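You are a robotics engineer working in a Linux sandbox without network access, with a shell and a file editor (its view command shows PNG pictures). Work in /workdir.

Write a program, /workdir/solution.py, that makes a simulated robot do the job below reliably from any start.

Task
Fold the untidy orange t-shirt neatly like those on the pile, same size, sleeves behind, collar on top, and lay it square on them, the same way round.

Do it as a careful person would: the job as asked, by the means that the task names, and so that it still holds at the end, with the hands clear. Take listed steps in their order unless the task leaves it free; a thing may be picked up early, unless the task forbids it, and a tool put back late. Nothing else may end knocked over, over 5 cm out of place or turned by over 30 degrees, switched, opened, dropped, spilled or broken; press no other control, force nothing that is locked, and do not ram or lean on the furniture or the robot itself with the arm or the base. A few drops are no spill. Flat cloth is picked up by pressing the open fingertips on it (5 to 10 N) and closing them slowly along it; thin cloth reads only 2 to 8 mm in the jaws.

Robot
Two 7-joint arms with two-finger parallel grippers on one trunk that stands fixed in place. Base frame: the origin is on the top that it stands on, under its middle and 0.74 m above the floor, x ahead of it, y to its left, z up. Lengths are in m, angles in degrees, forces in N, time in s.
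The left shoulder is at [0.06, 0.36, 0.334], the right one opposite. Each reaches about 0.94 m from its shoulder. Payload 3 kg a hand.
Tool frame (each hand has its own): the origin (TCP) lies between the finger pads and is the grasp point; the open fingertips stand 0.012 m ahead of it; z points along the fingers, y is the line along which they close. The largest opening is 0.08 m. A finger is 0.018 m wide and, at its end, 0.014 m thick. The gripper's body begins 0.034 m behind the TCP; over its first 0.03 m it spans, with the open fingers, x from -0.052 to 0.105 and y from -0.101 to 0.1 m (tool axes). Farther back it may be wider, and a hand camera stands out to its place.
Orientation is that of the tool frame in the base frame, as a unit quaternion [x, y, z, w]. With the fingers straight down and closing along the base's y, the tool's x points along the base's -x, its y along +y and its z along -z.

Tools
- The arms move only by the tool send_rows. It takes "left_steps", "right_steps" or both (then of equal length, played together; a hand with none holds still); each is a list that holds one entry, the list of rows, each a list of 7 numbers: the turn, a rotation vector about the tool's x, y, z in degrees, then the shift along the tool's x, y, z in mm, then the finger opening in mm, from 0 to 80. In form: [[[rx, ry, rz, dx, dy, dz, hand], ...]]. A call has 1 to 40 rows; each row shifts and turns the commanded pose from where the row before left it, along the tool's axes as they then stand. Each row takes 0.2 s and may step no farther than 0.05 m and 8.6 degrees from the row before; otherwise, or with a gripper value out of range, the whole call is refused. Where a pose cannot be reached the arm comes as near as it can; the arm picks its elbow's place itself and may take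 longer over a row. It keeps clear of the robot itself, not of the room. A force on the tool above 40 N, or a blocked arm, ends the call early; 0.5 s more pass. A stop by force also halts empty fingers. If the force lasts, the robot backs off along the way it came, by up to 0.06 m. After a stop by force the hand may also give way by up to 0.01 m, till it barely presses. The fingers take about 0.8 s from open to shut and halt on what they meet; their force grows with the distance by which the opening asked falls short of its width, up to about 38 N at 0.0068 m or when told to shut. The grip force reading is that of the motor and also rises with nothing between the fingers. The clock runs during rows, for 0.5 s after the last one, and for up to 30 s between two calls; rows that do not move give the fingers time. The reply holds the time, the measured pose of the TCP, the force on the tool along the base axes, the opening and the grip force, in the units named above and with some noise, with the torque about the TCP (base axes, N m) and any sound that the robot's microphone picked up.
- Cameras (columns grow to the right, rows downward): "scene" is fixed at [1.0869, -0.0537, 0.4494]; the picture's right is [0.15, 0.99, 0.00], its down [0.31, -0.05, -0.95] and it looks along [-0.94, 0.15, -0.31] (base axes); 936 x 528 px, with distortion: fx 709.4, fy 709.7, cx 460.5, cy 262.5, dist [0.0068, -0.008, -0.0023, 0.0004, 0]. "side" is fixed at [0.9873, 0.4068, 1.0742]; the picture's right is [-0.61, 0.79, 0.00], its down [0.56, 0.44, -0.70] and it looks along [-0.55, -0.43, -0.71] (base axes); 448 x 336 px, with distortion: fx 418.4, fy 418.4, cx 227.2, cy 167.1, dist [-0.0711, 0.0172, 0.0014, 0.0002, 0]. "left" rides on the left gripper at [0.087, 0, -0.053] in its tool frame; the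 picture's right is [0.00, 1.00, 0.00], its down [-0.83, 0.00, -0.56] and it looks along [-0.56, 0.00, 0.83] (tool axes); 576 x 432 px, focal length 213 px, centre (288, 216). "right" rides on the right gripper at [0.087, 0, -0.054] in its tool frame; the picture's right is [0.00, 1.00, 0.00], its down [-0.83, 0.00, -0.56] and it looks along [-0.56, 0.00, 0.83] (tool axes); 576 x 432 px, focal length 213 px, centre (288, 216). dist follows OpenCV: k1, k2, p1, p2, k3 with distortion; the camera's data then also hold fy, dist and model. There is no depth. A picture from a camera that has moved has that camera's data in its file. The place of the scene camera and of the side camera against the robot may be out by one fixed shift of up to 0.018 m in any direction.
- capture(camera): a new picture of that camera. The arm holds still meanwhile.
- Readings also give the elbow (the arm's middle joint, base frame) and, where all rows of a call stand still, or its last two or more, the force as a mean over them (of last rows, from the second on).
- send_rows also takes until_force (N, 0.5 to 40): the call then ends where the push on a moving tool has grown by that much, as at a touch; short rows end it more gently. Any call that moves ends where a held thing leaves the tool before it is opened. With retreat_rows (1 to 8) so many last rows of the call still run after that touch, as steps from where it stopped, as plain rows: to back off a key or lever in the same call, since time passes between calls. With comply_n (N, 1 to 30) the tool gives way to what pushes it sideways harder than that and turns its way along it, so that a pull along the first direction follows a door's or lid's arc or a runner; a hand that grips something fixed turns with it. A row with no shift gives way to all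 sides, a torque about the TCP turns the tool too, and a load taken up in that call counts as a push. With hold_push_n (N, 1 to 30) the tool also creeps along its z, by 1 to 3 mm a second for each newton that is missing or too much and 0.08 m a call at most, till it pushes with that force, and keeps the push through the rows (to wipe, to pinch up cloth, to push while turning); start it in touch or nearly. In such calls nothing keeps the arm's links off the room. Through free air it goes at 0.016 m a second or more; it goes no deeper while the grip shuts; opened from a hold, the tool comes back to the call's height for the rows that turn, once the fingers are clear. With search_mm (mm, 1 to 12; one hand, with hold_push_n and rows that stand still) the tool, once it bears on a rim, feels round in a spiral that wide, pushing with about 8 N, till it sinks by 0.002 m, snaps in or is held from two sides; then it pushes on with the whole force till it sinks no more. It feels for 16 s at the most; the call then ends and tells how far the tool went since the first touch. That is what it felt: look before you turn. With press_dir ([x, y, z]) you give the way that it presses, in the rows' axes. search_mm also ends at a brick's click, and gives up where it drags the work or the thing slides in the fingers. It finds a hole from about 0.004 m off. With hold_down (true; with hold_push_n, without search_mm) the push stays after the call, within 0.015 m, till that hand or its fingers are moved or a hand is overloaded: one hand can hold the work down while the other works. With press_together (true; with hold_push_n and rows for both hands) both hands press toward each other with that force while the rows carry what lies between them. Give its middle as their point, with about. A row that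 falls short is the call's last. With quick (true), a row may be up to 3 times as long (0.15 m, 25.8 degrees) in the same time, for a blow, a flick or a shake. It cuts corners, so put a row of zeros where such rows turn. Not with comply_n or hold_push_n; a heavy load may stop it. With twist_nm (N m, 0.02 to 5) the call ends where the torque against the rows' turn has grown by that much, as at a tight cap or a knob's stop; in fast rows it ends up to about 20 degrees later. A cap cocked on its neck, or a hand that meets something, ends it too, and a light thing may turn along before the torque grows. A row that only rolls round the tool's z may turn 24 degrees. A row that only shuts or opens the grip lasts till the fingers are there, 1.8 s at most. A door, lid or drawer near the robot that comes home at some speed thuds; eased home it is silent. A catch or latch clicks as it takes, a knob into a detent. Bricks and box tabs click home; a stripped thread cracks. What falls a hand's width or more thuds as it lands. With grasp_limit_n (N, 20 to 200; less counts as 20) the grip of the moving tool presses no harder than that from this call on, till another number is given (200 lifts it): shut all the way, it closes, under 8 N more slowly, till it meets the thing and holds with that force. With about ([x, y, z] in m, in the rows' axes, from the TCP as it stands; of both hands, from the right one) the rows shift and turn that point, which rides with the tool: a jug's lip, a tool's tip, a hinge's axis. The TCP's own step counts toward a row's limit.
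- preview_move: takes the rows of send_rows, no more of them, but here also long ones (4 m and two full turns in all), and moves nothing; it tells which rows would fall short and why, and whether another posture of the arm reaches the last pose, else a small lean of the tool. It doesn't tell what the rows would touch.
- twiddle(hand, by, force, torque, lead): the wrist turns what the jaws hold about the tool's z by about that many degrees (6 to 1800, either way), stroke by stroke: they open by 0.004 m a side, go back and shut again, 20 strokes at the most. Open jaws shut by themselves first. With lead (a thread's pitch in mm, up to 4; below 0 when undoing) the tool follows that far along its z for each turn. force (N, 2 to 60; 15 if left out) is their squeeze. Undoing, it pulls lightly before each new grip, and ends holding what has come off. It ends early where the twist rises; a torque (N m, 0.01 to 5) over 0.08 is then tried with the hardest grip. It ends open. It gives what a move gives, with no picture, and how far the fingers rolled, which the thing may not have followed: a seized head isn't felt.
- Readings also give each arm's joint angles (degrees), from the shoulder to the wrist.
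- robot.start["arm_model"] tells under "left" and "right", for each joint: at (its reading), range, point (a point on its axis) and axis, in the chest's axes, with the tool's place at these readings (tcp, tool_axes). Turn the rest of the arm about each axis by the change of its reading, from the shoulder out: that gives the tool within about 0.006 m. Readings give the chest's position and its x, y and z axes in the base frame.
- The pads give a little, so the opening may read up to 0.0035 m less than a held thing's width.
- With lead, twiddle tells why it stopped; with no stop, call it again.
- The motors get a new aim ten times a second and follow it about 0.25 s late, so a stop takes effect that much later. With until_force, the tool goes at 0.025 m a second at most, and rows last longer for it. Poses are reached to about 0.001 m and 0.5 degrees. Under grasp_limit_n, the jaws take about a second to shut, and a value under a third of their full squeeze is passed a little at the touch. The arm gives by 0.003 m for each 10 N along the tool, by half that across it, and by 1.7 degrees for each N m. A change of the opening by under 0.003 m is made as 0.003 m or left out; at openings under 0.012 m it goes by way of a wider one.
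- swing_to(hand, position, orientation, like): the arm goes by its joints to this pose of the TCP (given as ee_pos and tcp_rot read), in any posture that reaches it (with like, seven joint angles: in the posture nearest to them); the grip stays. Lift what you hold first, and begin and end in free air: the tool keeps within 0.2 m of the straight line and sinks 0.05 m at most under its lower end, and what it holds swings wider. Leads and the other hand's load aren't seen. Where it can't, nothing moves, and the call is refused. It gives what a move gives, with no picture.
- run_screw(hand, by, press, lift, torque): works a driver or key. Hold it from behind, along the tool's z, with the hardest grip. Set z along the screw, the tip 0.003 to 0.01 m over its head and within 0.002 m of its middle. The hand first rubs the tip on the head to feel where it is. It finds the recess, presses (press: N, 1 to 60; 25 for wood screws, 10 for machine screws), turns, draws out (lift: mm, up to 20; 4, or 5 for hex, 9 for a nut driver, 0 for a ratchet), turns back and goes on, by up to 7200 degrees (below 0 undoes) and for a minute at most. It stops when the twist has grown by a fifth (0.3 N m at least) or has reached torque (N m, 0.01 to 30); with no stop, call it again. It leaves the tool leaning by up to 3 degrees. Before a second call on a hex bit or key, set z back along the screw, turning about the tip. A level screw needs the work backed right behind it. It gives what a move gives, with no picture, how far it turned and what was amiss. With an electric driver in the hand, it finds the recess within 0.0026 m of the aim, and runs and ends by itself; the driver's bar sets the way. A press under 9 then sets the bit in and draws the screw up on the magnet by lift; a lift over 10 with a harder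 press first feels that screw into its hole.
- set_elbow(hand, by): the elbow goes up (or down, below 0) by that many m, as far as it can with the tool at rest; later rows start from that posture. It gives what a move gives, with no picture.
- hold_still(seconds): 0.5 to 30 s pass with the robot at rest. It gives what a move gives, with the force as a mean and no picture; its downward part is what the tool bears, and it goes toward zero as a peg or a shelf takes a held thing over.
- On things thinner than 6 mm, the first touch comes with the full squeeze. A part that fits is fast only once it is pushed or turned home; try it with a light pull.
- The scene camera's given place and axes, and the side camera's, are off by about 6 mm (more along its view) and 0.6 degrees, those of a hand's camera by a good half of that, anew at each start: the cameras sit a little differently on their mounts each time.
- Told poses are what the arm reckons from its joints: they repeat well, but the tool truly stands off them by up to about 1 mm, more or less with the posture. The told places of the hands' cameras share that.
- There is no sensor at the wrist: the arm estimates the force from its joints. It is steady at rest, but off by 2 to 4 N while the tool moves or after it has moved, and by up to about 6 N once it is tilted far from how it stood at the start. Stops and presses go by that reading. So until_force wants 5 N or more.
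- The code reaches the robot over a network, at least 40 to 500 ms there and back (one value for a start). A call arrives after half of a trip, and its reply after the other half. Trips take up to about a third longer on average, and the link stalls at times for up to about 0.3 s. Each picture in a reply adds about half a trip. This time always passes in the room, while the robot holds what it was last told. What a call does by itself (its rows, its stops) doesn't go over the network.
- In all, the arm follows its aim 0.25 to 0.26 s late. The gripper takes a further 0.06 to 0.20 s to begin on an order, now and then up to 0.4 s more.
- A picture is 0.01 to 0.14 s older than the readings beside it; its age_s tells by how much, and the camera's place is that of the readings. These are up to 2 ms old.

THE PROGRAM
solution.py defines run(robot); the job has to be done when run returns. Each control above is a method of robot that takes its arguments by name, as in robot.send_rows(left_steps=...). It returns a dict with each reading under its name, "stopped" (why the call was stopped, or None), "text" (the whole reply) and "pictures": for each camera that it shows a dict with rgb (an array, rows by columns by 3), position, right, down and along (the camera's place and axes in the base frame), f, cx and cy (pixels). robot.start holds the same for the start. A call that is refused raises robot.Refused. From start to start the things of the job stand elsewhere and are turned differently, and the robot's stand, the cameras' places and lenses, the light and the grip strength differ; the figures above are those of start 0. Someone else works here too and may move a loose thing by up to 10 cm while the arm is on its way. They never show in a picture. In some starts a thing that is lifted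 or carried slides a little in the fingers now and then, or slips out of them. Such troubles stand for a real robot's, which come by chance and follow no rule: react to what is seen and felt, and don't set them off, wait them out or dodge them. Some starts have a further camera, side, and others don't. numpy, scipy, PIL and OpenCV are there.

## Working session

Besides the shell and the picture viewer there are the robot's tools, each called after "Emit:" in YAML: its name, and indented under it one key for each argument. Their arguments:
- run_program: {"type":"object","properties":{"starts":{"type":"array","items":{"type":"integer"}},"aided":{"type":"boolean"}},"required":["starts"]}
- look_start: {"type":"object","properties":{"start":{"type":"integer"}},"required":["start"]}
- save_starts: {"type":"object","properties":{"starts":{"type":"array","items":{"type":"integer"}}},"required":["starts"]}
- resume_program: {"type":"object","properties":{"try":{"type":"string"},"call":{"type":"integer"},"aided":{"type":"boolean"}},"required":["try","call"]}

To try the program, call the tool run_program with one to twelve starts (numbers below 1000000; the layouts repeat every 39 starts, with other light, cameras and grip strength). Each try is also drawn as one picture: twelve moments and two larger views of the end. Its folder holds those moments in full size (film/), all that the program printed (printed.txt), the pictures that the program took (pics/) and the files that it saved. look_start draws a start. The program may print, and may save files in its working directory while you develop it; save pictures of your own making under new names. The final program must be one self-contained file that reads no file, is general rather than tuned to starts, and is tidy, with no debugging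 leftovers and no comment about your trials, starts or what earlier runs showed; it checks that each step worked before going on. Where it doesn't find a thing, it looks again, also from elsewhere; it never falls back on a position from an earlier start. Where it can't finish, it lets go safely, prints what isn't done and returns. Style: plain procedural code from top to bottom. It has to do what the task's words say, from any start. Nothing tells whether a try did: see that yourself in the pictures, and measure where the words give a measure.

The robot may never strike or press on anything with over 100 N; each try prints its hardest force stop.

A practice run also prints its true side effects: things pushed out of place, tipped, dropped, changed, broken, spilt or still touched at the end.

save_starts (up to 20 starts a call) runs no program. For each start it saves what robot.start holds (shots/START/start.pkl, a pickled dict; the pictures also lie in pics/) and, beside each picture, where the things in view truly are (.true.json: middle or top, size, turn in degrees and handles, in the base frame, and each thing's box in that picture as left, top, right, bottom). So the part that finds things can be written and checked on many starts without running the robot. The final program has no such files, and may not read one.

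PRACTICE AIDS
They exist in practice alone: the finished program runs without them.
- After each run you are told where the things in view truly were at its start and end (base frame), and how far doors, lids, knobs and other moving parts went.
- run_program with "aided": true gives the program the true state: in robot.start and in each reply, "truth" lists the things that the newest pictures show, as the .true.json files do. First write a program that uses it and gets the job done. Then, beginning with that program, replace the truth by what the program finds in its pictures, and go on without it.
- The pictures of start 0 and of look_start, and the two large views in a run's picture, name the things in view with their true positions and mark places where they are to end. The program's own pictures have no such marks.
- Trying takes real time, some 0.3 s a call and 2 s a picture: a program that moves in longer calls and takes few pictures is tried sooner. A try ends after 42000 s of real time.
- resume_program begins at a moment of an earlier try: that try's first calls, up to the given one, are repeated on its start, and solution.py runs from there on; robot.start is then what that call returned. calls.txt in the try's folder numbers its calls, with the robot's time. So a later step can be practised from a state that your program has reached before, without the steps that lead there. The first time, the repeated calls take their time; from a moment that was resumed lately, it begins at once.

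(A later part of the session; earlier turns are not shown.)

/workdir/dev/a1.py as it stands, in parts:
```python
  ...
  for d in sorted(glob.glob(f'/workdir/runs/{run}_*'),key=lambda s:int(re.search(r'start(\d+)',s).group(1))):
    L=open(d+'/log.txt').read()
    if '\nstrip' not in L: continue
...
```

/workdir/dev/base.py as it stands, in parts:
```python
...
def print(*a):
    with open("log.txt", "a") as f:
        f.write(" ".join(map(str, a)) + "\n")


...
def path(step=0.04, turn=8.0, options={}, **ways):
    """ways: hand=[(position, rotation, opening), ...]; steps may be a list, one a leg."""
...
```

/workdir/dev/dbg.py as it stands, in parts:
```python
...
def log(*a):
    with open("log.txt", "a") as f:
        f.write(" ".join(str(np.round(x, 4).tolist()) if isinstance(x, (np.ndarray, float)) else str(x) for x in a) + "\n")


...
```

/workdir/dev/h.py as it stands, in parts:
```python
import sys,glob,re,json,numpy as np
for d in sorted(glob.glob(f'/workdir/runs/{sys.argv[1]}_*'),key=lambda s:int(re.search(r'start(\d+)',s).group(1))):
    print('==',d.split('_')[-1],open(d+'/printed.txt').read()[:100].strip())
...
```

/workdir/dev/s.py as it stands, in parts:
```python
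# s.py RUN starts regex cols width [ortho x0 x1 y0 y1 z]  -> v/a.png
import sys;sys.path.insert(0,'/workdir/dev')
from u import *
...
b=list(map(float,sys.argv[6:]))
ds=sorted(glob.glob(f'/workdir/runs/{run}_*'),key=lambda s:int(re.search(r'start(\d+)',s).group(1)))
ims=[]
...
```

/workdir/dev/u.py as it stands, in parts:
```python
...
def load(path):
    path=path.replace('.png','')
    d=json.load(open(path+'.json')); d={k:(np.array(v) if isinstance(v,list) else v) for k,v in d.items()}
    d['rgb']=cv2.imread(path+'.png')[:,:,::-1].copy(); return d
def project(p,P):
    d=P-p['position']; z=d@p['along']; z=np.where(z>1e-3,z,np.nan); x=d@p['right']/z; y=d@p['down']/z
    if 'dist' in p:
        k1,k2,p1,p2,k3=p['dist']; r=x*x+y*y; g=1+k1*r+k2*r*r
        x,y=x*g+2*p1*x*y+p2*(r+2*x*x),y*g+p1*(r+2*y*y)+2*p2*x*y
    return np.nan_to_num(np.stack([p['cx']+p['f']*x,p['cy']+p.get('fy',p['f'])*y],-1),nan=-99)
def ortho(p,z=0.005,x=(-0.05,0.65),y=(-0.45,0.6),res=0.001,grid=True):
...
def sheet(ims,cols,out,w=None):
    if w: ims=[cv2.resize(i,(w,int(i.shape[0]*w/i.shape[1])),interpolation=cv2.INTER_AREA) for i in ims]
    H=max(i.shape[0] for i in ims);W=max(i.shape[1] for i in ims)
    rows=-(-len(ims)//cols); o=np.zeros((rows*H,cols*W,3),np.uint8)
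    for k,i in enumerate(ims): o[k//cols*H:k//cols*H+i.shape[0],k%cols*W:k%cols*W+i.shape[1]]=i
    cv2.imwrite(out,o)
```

View /workdir/v/a.png

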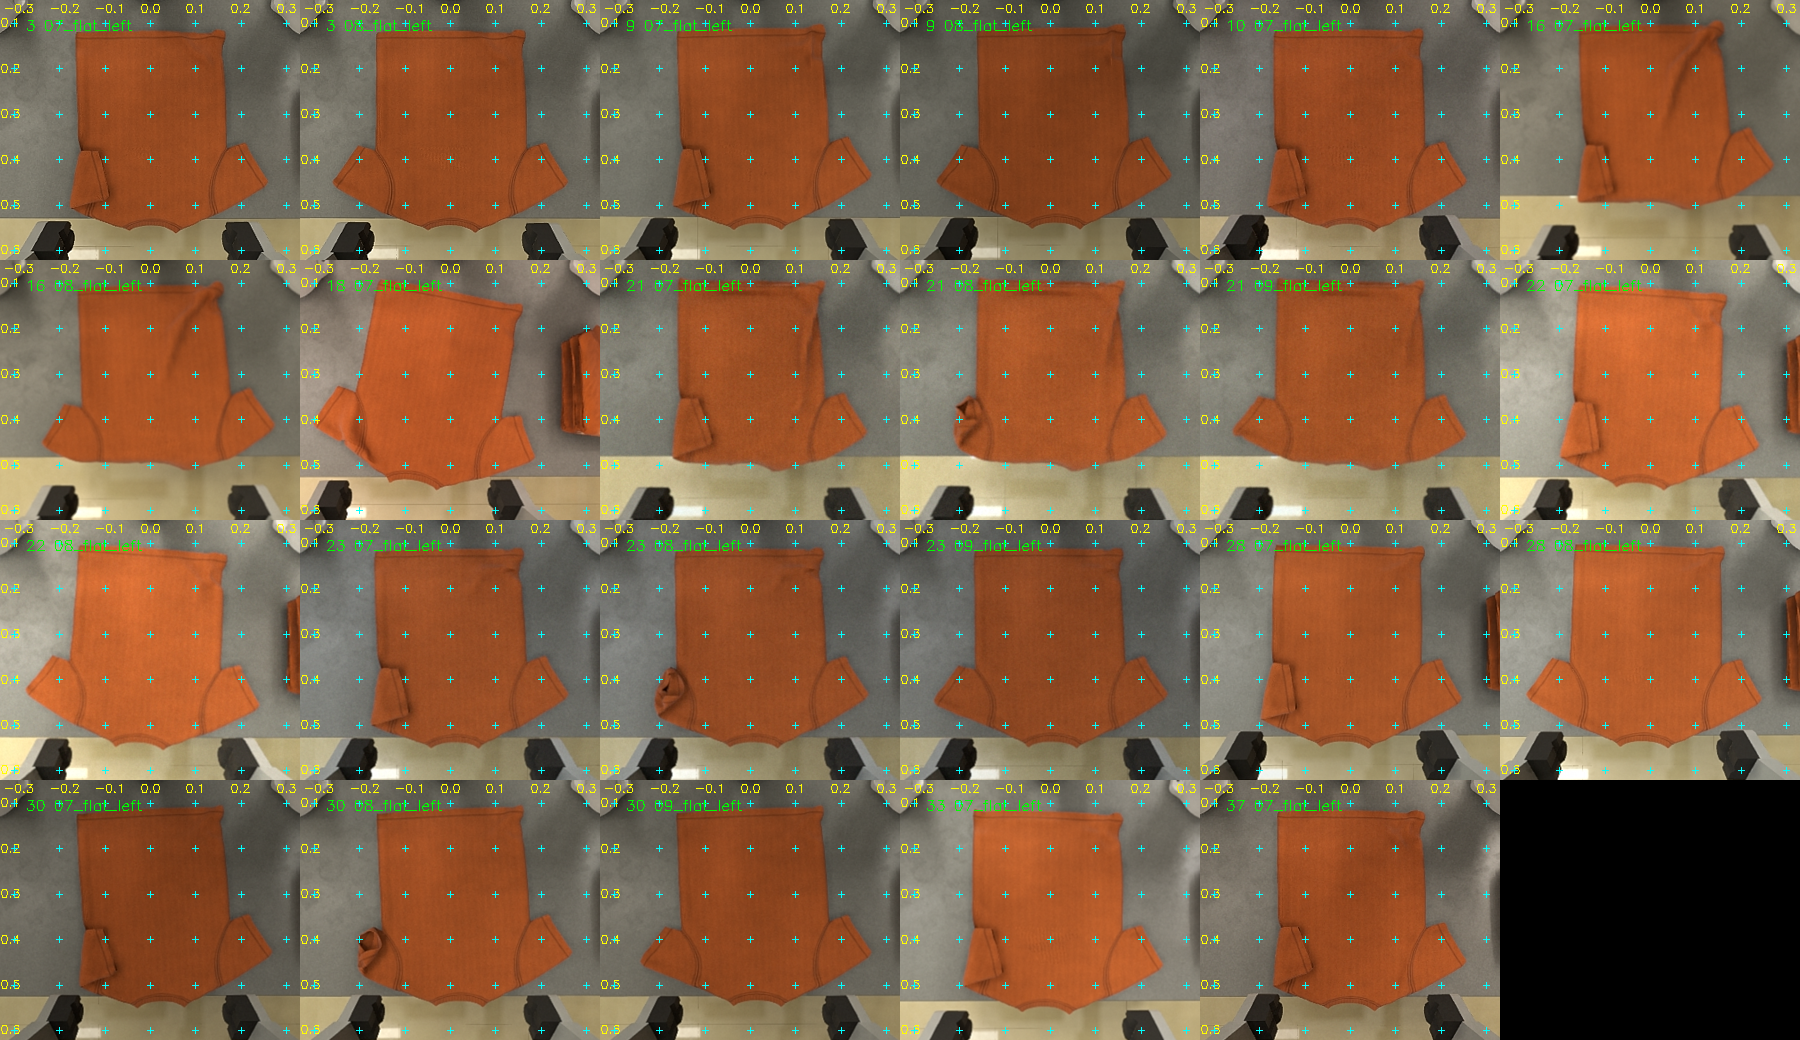

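```bash
cd /workdir; cat > dev/f.py <<'E'
# f.py RUN [starts]: top view + inner side view of the end state
import sys;sys.path.insert(0,'/workdir/dev')
from u import *
import re
ims=[]
for d in sorted(glob.glob(f'/workdir/runs/{sys.argv[1]}_*'),key=lambda s:int(re.search(r'start(\d+)',s).group(1))):
    k=re.search(r'start(\d+)',d).group(1)
    if len(sys.argv)>2 and k not in sys.argv[2].split(','): continue
    m=re.findall(r'^pile \[(.*?), (.*?)\]',open(d+'/log.txt').read(),re.M)
    f=sorted(glob.glob(d+'/s*_done_left.png')); g=sorted(glob.glob(d+'/s*_inner_left.png'))
    if not f: continue
    x,y=map(float,m[-1]); x-=0.108
    im=ortho(load(f[-1]),0.078,(x-0.15,x+0.15),(y-0.13,y+0.13),0.26/260,False)
    cv2.putText(im,k,(5,15),0,0.5,(0,255,0),1)
    if g:
        p=load(g[-1]); c=project(p,np.array([x,y-0.05,0.05])); s=1.9
        b=cv2.warpAffine(p['rgb'][:,:,::-1],np.array([[s,0,170-s*c[0]],[0,s,170-s*c[1]]]),(340,im.shape[0]),flags=cv2.INTER_CUBIC)
        im=np.hstack([im,b])
    ims.append(im)
sheet(ims,3,'/workdir/v/a.png')
E
python3 dev/f.py 028; cp v/a.png v/b.png; python3 dev/s.py 028 - 'foldedleft|_packet_' 8 225 0.08 0.6 -0.17 0.17 0.01; python3 dev/a1.py 028
```

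```text
24
 /028_start3 flat [-161, -164] [159, 164] ax 0.7 | shift -7 -7 R [-84, -84, -81, -78, -73] seam [159, 164] | w [175, 175, 172, 168, 161] hem off 2.0 neck -6 corn -24 21 tips [343, -22] [322, 46]
 /028_start9 flat [-157, -161] [160, 165] ax 0.4 | shift -3 -6 R [-86, -88, -86, -84, -81] seam [160, 164] | w [171, 179, 176, 172, 167] hem off -4.0 neck -3 corn -25 32 tips [330, -35] [322, 38]
 028_start10 flat [-161, -163] [159, 163] ax 0.9 | shift -6 -7 R [-88, -92, -93, -91, -92] seam [158, 163] | w [180, 176, 173, 166, 163] hem off 4.0 neck 15 corn -26 22 tips [322, -37] [362, -51]
 028_start16 flat [-161, -166] [149, 157] ax -0.1 | shift -3 -12 R [-97, -95, -91, -87, -80] seam [149, 159] | w [171, 176, 179, 174, 169] hem off 3.0 neck -3 corn -27 22 tips [333, -26] [329, 35]
 028_start18 flat [-163, -164] [159, 163] ax 0.6 | shift -10 -3 R [-91, -91, -89, -89, -91] seam [159, 166] | w [174, 178, 173, 174, 173] hem off 2.5 neck 3 corn -19 14 tips [329, -35] [341, 49]
 028_start21 flat [-159, -161] [152, 164] ax 1.0 | shift 1 -9 R [-96, -93, -87, -83, -77] seam [152, 163] | w [175, 178, 177, 176, 171] hem off 1.0 neck -10 corn -30 27 tips [341, -21] [332, 49]
 028_start22 flat [-163, -166] [156, 163] ax 1.1 | shift -5 -8 R [-92, -94, -89, -85, -79] seam [156, 163] | w [169, 175, 176, 172, 167] hem off -0.5 neck -5 corn -19 23 tips [333, -31] [322, 45]
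 028_start23 flat [-161, -164] [159, 162] ax -0.0 | shift -7 -10 R [-85, -87, -86, -85, -83] seam [160, 163] | w [172, 174, 174, 170, 166] hem off -0.5 neck 1 corn -18 21 tips [320, -38] [322, 42]
 028_start28 flat [-165, -167] [155, 162] ax 1.1 | shift -5 -8 R [-89, -89, -84, -80, -74] seam [155, 161] | w [170, 175, 178, 176, 171] hem off -2.5 neck -14 corn -13 22 tips [336, -30] [328, 43]
 028_start30 flat [-162, -161] [155, 164] ax 1.3 | shift -6 -7 R [-89, -88, -83, -78, -73] seam [155, 163] | w [173, 174, 171, 167, 161] hem off -0.5 neck -7 corn -18 20 tips [335, -28] [317, 49]
 028_start33 flat [-163, -163] [155, 163] ax 1.3 | shift -6 -6 R [-88, -91, -92, -88, -85] seam [155, 164] | w [170, 176, 176, 171, 166] hem off -3.5 neck 5 corn -20 27 tips [330, -28] [359, -57]
 028_start37 flat [-161, -161] [157, 162] ax 1.2 | shift -6 -8 R [-90, -93, -91, -88, -86] seam [157, 162] | w [163, 170, 170, 167, 164] hem off -15.0 neck 2 corn -18 47 tips [333, -32] [353, -62]
```

View /workdir/v/b.png

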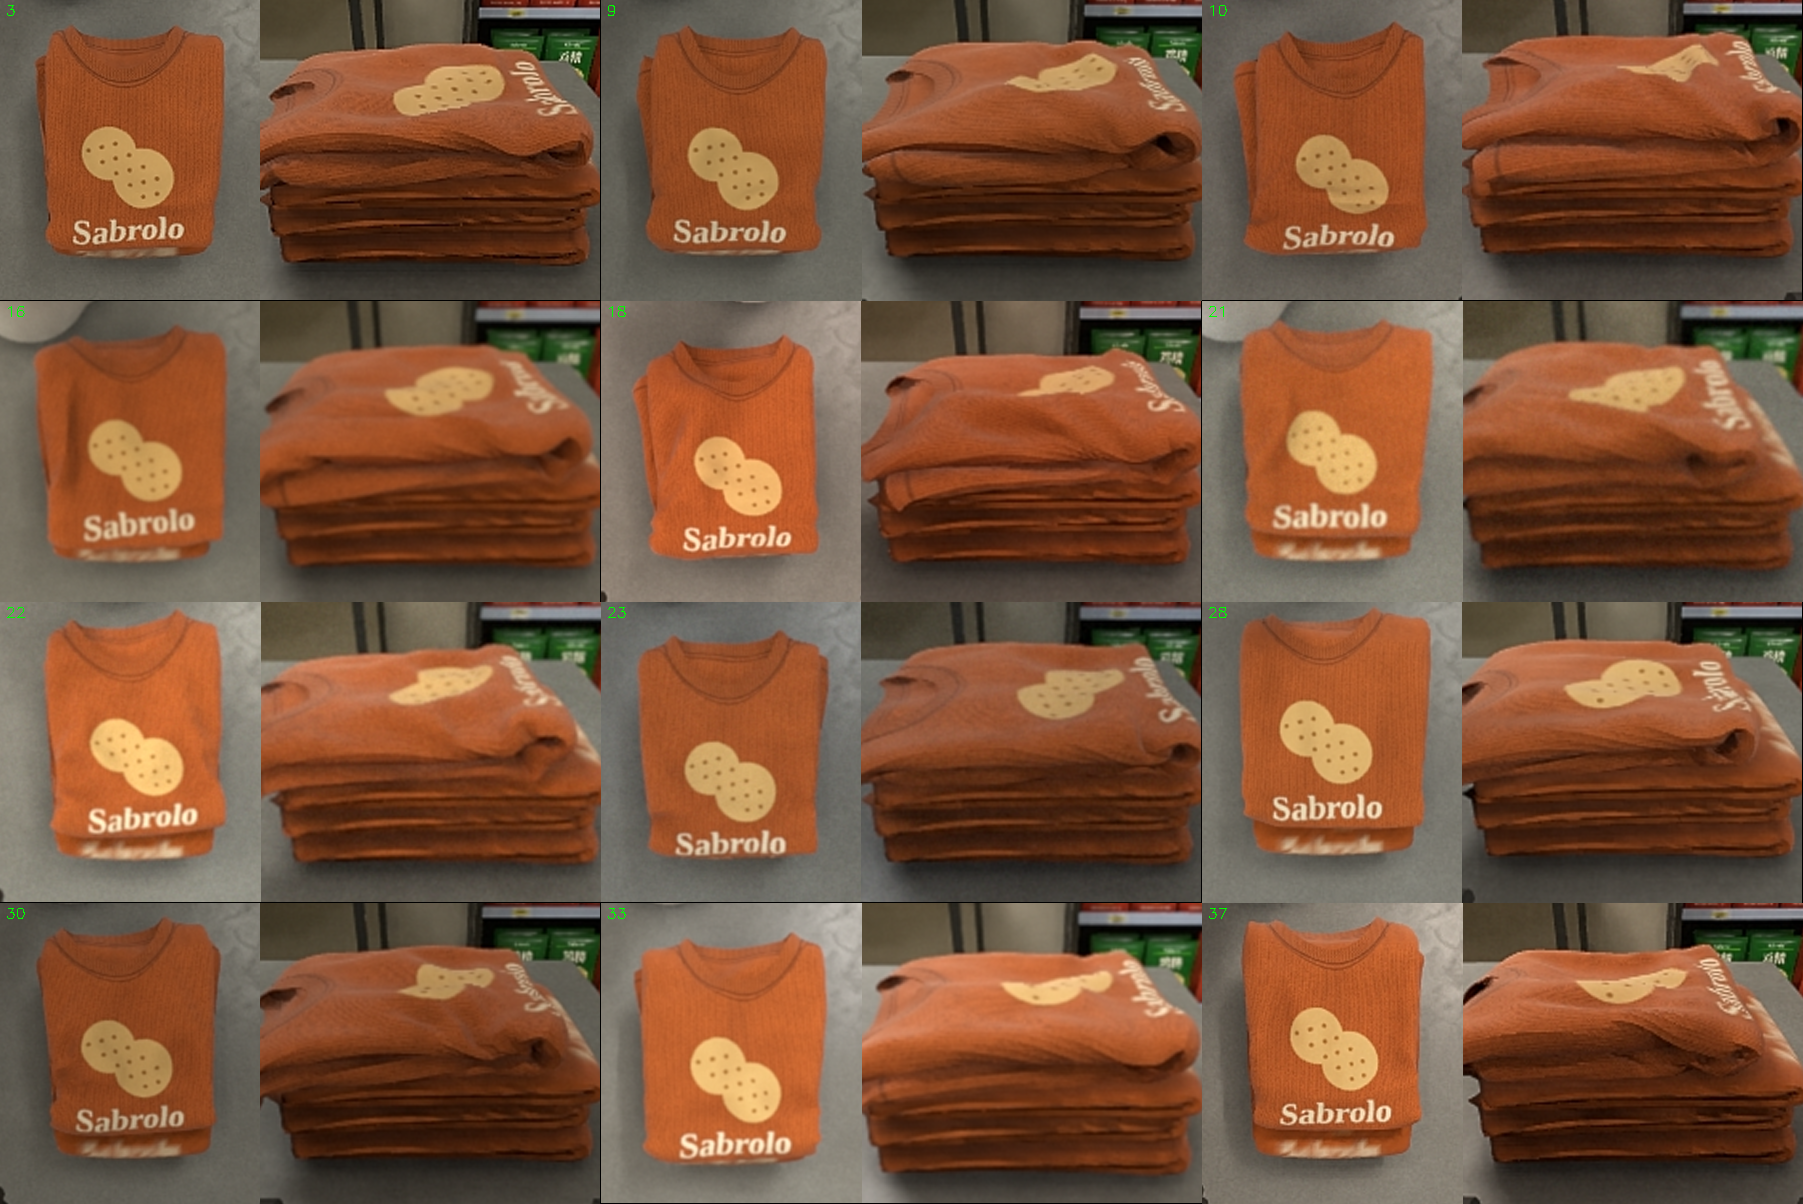

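View /workdir/v/a.png

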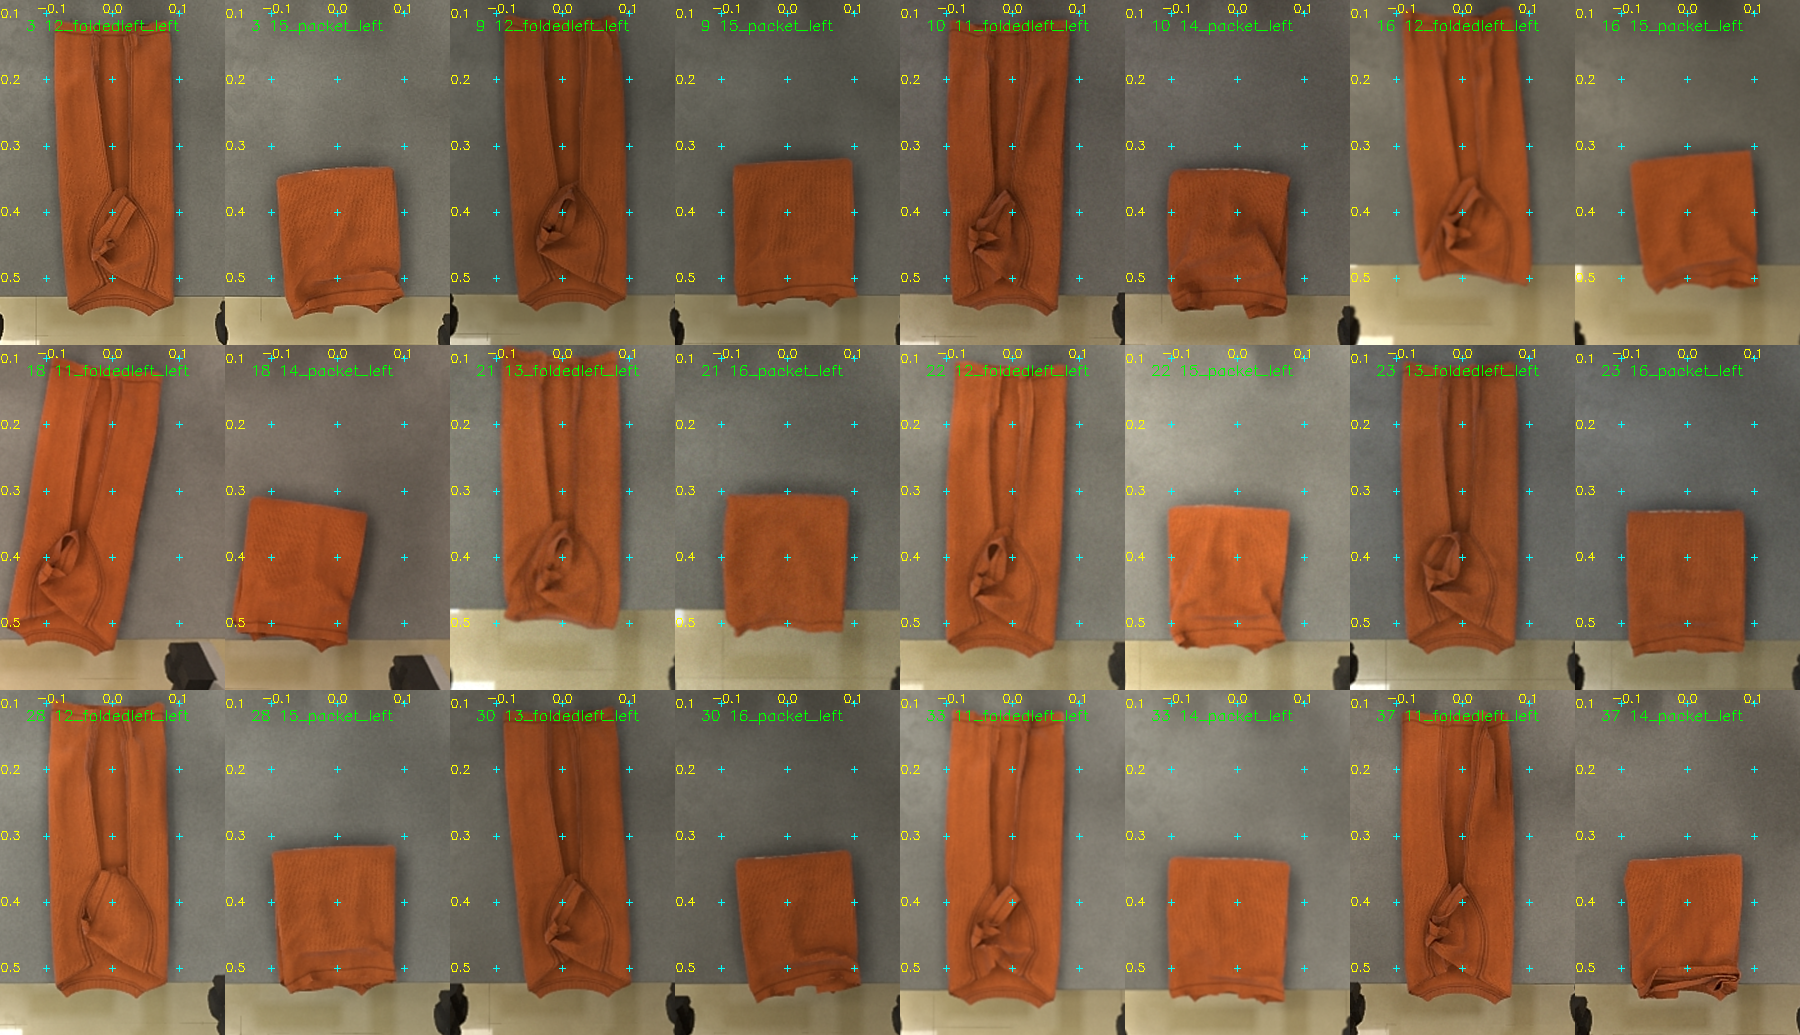

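```bash
cd /workdir; for d in $(ls -d runs/028_* | sort -V); do echo -n "${d##*_} "; grep truth $d/log.txt | sed "s/.*'top_z': \([0-9.]*\).*/\1/" | tr '\n' ' '; grep -A2 "^# shut" $d/log.txt | grep -o " w [0-9.]*" | tr -d '\n'; echo; done; grep truth runs/028_start3/log.txt | tail -1; python3 -c "
import json,glob
f=sorted(glob.glob('runs/028_start3/s*_done_left.json'))[0]
for t in json.load(open(f))['truth']: print(t)"; grep -h "^pile" runs/028_*/log.txt | cut -c1-120 | head -24
```

```text
start3 0.021 0.018 0.016 0.024 0.035 0.037 0.321 0.32 0.32 0.096  w 0.0024 w 0.0028 w 0.0021 w 0.0038 w 0.0032 w 0.0024 w 0.0028 w 0.0035 w 0.007 w 0.0066
start9 0.021 0.022 0.022 0.026 0.043 0.036 0.323 0.323 0.323 0.099  w 0.0029 w 0.0028 w 0.0022 w 0.0048 w 0.0028 w 0.0028 w 0.005 w 0.0034 w 0.0086 w 0.0067
start10 0.021 0.019 0.029 0.046 0.05 0.324 0.324 0.324 0.103  w 0.0029 w 0.0029 w 0.0032 w 0.0026 w 0.0029 w 0.0026 w 0.0039 w 0.0037 w 0.0071 w 0.0082
start16 0.021 0.026 0.024 0.026 0.044 0.038 0.32 0.32 0.319 0.099  w 0.0026 w 0.0029 w 0.0022 w 0.0021 w 0.0032 w 0.0029 w 0.0024 w 0.0038 w 0.0062 w 0.0056
start18 0.021 0.027 0.025 0.039 0.038 0.323 0.323 0.323 0.101  w 0.0029 w 0.0029 w 0.002 w 0.0023 w 0.0027 w 0.0034 w 0.0031 w 0.003 w 0.0083 w 0.0079
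start21 0.021 0.023 0.025 0.022 0.025 0.044 0.037 0.316 0.316 0.316 0.1  w 0.0027 w 0.003 w 0.0024 w 0.0026 w 0.003 w 0.0032 w 0.0051 w 0.0058 w 0.0077 w 0.0074
start22 0.021 0.019 0.015 0.024 0.041 0.038 0.32 0.32 0.32 0.098  w 0.0026 w 0.0029 w 0.0022 w 0.0024 w 0.0028 w 0.0028 w 0.003 w 0.0037 w 0.0074 w 0.007
start23 0.021 0.019 0.026 0.017 0.022 0.044 0.034 0.32 0.32 0.32 0.095  w 0.0022 w 0.0029 w 0.0023 w 0.0038 w 0.0027 w 0.0032 w 0.0034 w 0.0031 w 0.0074 w 0.0068
start28 0.021 0.02 0.015 0.026 0.027 0.038 0.318 0.318 0.318 0.096  w 0.0022 w 0.0029 w 0.0022 w 0.0029 w 0.0029 w 0.0029 w 0.0032 w 0.0032 w 0.0083 w 0.0079
start30 0.021 0.02 0.028 0.014 0.024 0.04 0.038 0.321 0.321 0.321 0.102  w 0.0019 w 0.0027 w 0.0022 w 0.0036 w 0.0027 w 0.0026 w 0.0031 w 0.0032 w 0.0083 w 0.0087
start33 0.021 0.018 0.03 0.041 0.042 0.321 0.321 0.321 0.1  w 0.0025 w 0.0027 w 0.0025 w 0.0023 w 0.0032 w 0.0057 w 0.0034 w 0.005 w 0.0069 w 0.0059
start37 0.021 0.02 0.028 0.046 0.05 0.318 0.318 0.318 0.103  w 0.0028 w 0.0026 w 0.0028 w 0.0022 w 0.0032 w 0.0028 w 0.003 w 0.0032 w 0.0068 w 0.0042
    truth {'centre': [0.317, 0.436, 0.076], 'top_z': 0.096, 'own_corners': [[0.217, 0.377, 0.072], [0.221, 0.472, 0.064], [0.274, 0.413, 0.067], [0.299, 0.493, 0.075]], 'lies_open': 0.27, 'neck': [0.206, 0.428, 0.061]}
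{'name': 'orange t-shirt', 'centre': [0.317, 0.436, 0.076], 'corners': [[0.415, 0.512, 0.081], [0.211, 0.527, 0.069], [0.203, 0.356, 0.072], [0.41, 0.35, 0.077]], 'top_z': 0.096, 'own_corners': [[0.217, 0.377, 0.072], [0.221, 0.472, 0.064], [0.274, 0.413, 0.067], [0.299, 0.493, 0.075]], 'lies_open': 0.27, 'neck': [0.206, 0.428, 0.061]}
{'name': 'folded orange t-shirt', 'centre': [0.323, 0.432, 0.052], 'size': [0.189, 0.229, 0.021], 'yaw': 90.0, 'tilt': 0, 'foot_top_z': [0.042, 0.062]}
{'name': 'folded orange t-shirt', 'centre': [0.31, 0.433, 0.031], 'size': [0.189, 0.229, 0.021], 'yaw': 91.0, 'tilt': 0, 'foot_top_z': [0.018, 0.043]}
{'name': 'folded orange t-shirt', 'centre': [0.319, 0.43, 0.01], 'size': [0.189, 0.229, 0.021], 'yaw': 89.0, 'tilt': 0, 'foot_top_z': [-0.002, 0.022]}
pile [0.432, 0.4329] -179.5955 w 0.1784 l 0.2153 z 0.0573 mark [0.0669, 0.0015]
pile [0.432, 0.4316] 179.9423 w 0.1777 l 0.215 z 0.0573 mark [0.0665, 0.0011]
pile [0.3809, 0.4815] -179.5967 w 0.1791 l 0.2153 z 0.0562 mark [0.0677, 0.0007]
pile [0.379, 0.4815] -179.6807 w 0.1787 l 0.2157 z 0.0562 mark [0.066, 0.001]
pile [0.431, 0.3314] 179.8993 w 0.1799 l 0.2171 z 0.0554 mark [0.0667, 0.0011]
pile [0.4305, 0.333] -179.5408 w 0.1789 l 0.2162 z 0.0554 mark [0.0662, 0.0012]
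pile [0.3819, 0.4845] -178.5508 w 0.1799 l 0.2172 z 0.0558 mark [0.0679, 0.0018]
pile [0.3819, 0.4826] -179.3917 w 0.1794 l 0.2165 z 0.0558 mark [0.0664, 0.0015]
pile [0.431, 0.381] -179.9928 w 0.1785 l 0.215 z 0.0569 mark [0.067, 0.0011]
pile [0.43, 0.3818] -179.7908 w 0.178 l 0.2148 z 0.0569 mark [0.0656, 0.0011]
pile [0.4305, 0.4334] -179.3149 w 0.1776 l 0.2142 z 0.0562 mark [0.0664, 0.0013]
pile [0.43, 0.4333] -179.3768 w 0.1785 l 0.2145 z 0.0562 mark [0.0655, 0.0013]
pile [0.4319, 0.3813] -179.6892 w 0.1781 l 0.2147 z 0.0563 mark [0.0669, 0.0009]
pile [0.4315, 0.3828] -179.2054 w 0.1787 l 0.2152 z 0.0563 mark [0.0663, 0.0012]
pile [0.4305, 0.4327] -179.6933 w 0.1785 l 0.2157 z 0.056 mark [0.0667, 0.0014]
pile [0.4309, 0.4327] -179.6058 w 0.1787 l 0.2163 z 0.056 mark [0.0664, 0.0014]
pile [0.4305, 0.4328] -179.3712 w 0.1766 l 0.2141 z 0.0564 mark [0.0665, 0.0014]
pile [0.4295, 0.4326] -179.4857 w 0.1775 l 0.2141 z 0.0564 mark [0.0655, 0.0012]
pile [0.4315, 0.4327] -179.4667 w 0.1795 l 0.216 z 0.0556 mark [0.0666, 0.0011]
pile [0.432, 0.432] -179.7809 w 0.1795 l 0.2168 z 0.0556 mark [0.0665, 0.001]
pile [0.43, 0.4319] -179.7603 w 0.1777 l 0.2142 z 0.0564 mark [0.0659, 0.0012]
pile [0.4305, 0.4341] -178.9186 w 0.1785 l 0.2155 z 0.0564 mark [0.066, 0.0019]
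pile [0.432, 0.4325] -179.9435 w 0.1782 l 0.2159 z 0.0558 mark [0.0669, 0.001]
pile [0.4315, 0.432] 179.8746 w 0.1786 l 0.2156 z 0.0558 mark [0.066, 0.001]
```

```bash
cd /workdir; python3 dev/s.py 028 3,23,28,9 'foldedright|foldedleft' 4 450 0.3 0.58 -0.14 0.14 0.01; cp v/a.png v/b.png; python3 dev/s.py 028 3,10,33,28 'above_scene|done_scene' 4 450
```

```text
8
8
```

View /workdir/v/b.png

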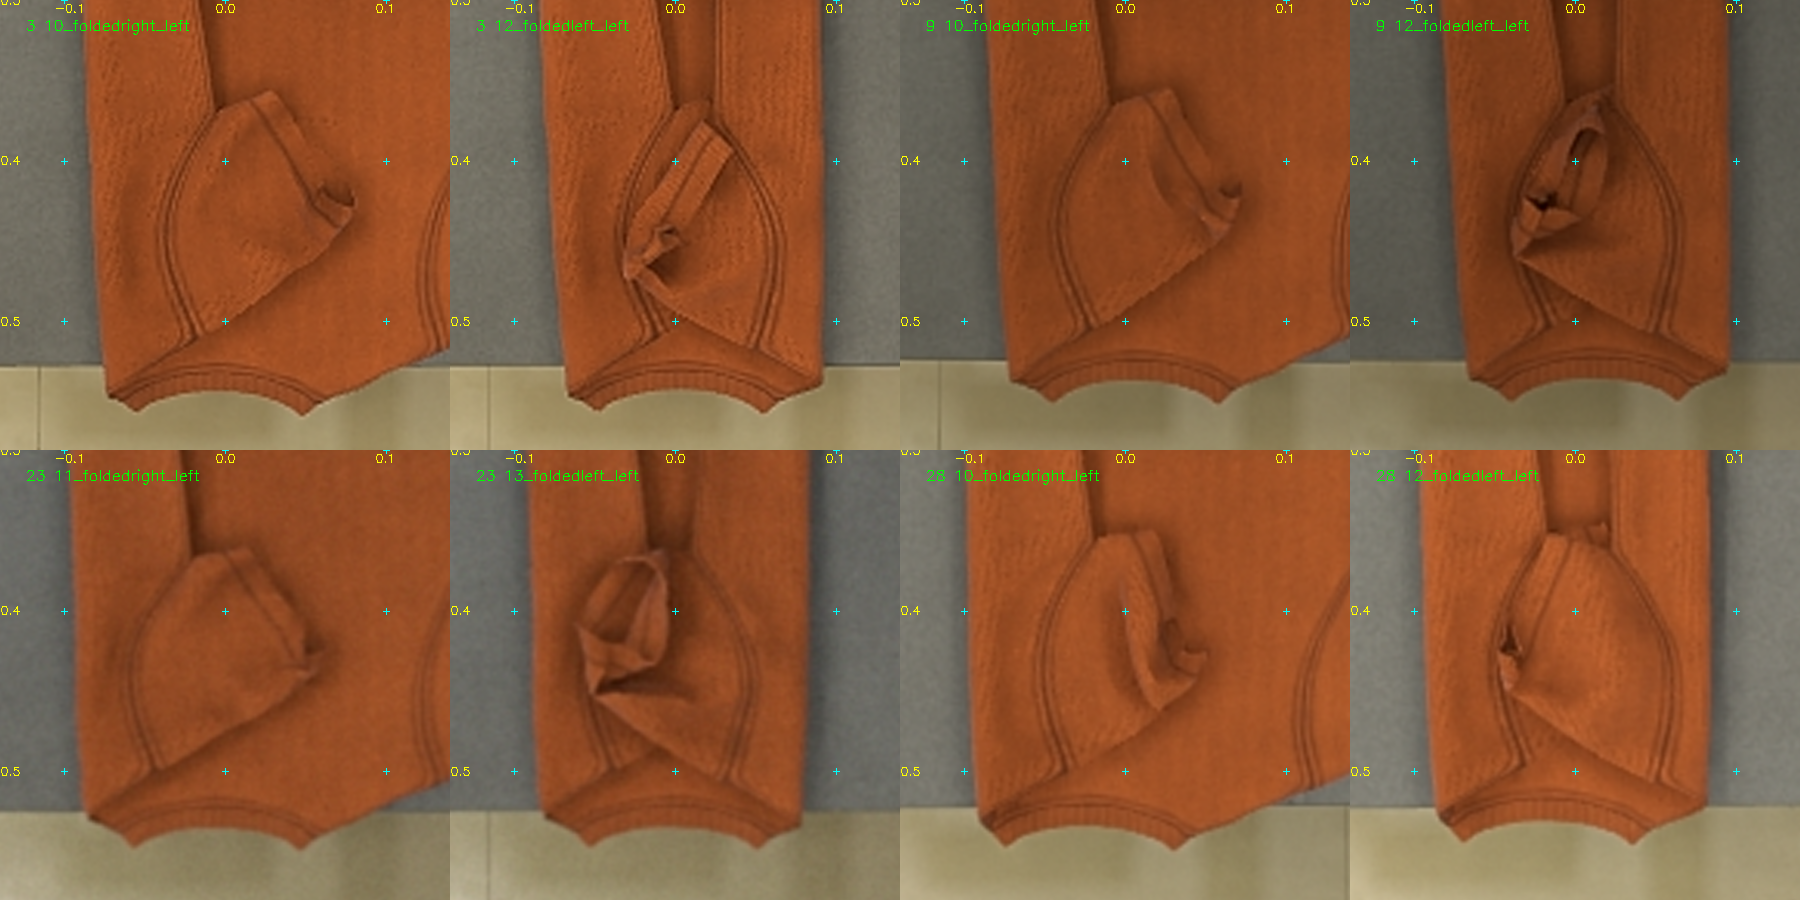

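```bash
cd /workdir; python3 dev/s.py 023 - '_packet_' 6 300 0.29 0.59 -0.16 0.16 0.02; cp v/a.png v/b.png;  python3 dev/s.py 028 - '_packet_' 6 300 0.29 0.59 -0.16 0.16 0.02; python3 -c "
import cv2,numpy as np
cv2.imwrite('v/b.png',np.vstack([cv2.imread('v/b.png'),cv2.imread('v/a.png')]))"; for d in $(ls -d runs/028_* | sort -V); do echo -n "${d##*_} "; grep truth $d/log.txt | tail -5 | head -1 | cut -c11-; done
```

```text
12
12
start3 {'centre': [0.433, 0.008, 0.013], 'top_z': 0.037, 'own_corners': [[0.55, -0.014, -0.002], [0.54, 0.04, 0.009], [0.463, -0.013, 0.019], [0.431, 0.052, 0.016]], 'lies_open': 0.25, 'neck': [0.54, 0.007, -0.001]}
start9 {'centre': [0.424, 0.009, 0.013], 'top_z': 0.036, 'own_corners': [[0.54, -0.022, 0.002], [0.534, 0.036, 0.006], [0.441, -0.024, 0.021], [0.426, 0.048, 0.017]], 'lies_open': 0.25, 'neck': [0.532, 0.011, 0.002]}
start10 {'centre': [0.437, -0.013, 0.014], 'top_z': 0.05, 'own_corners': [[0.548, -0.038, 0.006], [0.56, 0.024, 0.015], [0.441, -0.048, 0.027], [0.475, -0.062, 0.005]], 'lies_open': 0.24, 'neck': [0.54, 0.003, -0.001]}
start16 {'centre': [0.414, 0.014, 0.012], 'top_z': 0.038, 'own_corners': [[0.502, -0.01, -0.024], [0.51, 0.039, -0.001], [0.432, -0.013, 0.019], [0.423, 0.049, 0.018]], 'lies_open': 0.24, 'neck': [0.502, 0.018, -0.035]}
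start18 {'centre': [0.416, -0.06, 0.013], 'top_z': 0.038, 'own_corners': [[0.516, -0.109, 0.005], [0.525, -0.033, 0.006], [0.423, -0.096, 0.021], [0.446, -0.015, 0.015]], 'lies_open': 0.26, 'neck': [0.524, -0.077, 0.002]}
start21 {'centre': [0.405, 0.0, 0.013], 'top_z': 0.037, 'own_corners': [[0.504, -0.04, -0.021], [0.501, 0.045, 0.003], [0.43, -0.02, 0.024], [0.417, 0.05, 0.014]], 'lies_open': 0.25, 'neck': [0.499, -0.008, -0.023]}
start22 {'centre': [0.423, -0.018, 0.013], 'top_z': 0.038, 'own_corners': [[0.533, -0.064, 0.004], [0.527, 0.014, 0.006], [0.438, -0.053, 0.021], [0.426, 0.026, 0.017]], 'lies_open': 0.25, 'neck': [0.531, -0.027, 0.002]}
start23 {'centre': [0.428, -0.001, 0.013], 'top_z': 0.034, 'own_corners': [[0.544, -0.026, -0.003], [0.544, 0.022, 0.002], [0.434, -0.038, 0.022], [0.427, 0.041, 0.018]], 'lies_open': 0.24, 'neck': [0.531, 0.0, 0.002]}
start28 {'centre': [0.422, -0.005, 0.013], 'top_z': 0.038, 'own_corners': [[0.534, -0.017, 0.005], [0.526, 0.02, 0.007], [0.441, -0.037, 0.021], [0.432, 0.038, 0.014]], 'lies_open': 0.26, 'neck': [0.531, -0.018, 0.002]}
start30 {'centre': [0.426, 0.014, 0.013], 'top_z': 0.038, 'own_corners': [[0.546, -0.001, 0.001], [0.54, 0.049, 0.002], [0.449, -0.013, 0.021], [0.42, 0.06, 0.017]], 'lies_open': 0.25, 'neck': [0.531, 0.013, 0.002]}
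start33 {'centre': [0.427, -0.013, 0.014], 'top_z': 0.042, 'own_corners': [[0.534, -0.034, 0.004], [0.537, 0.016, 0.004], [0.443, -0.038, 0.025], [0.462, -0.068, 0.005]], 'lies_open': 0.25, 'neck': [0.534, -0.008, 0.002]}
start37 {'centre': [0.432, -0.009, 0.014], 'top_z': 0.05, 'own_corners': [[0.548, -0.028, 0.0], [0.535, 0.043, 0.008], [0.449, -0.038, 0.025], [0.463, -0.068, 0.005]], 'lies_open': 0.25, 'neck': [0.539, -0.003, -0.001]}
```

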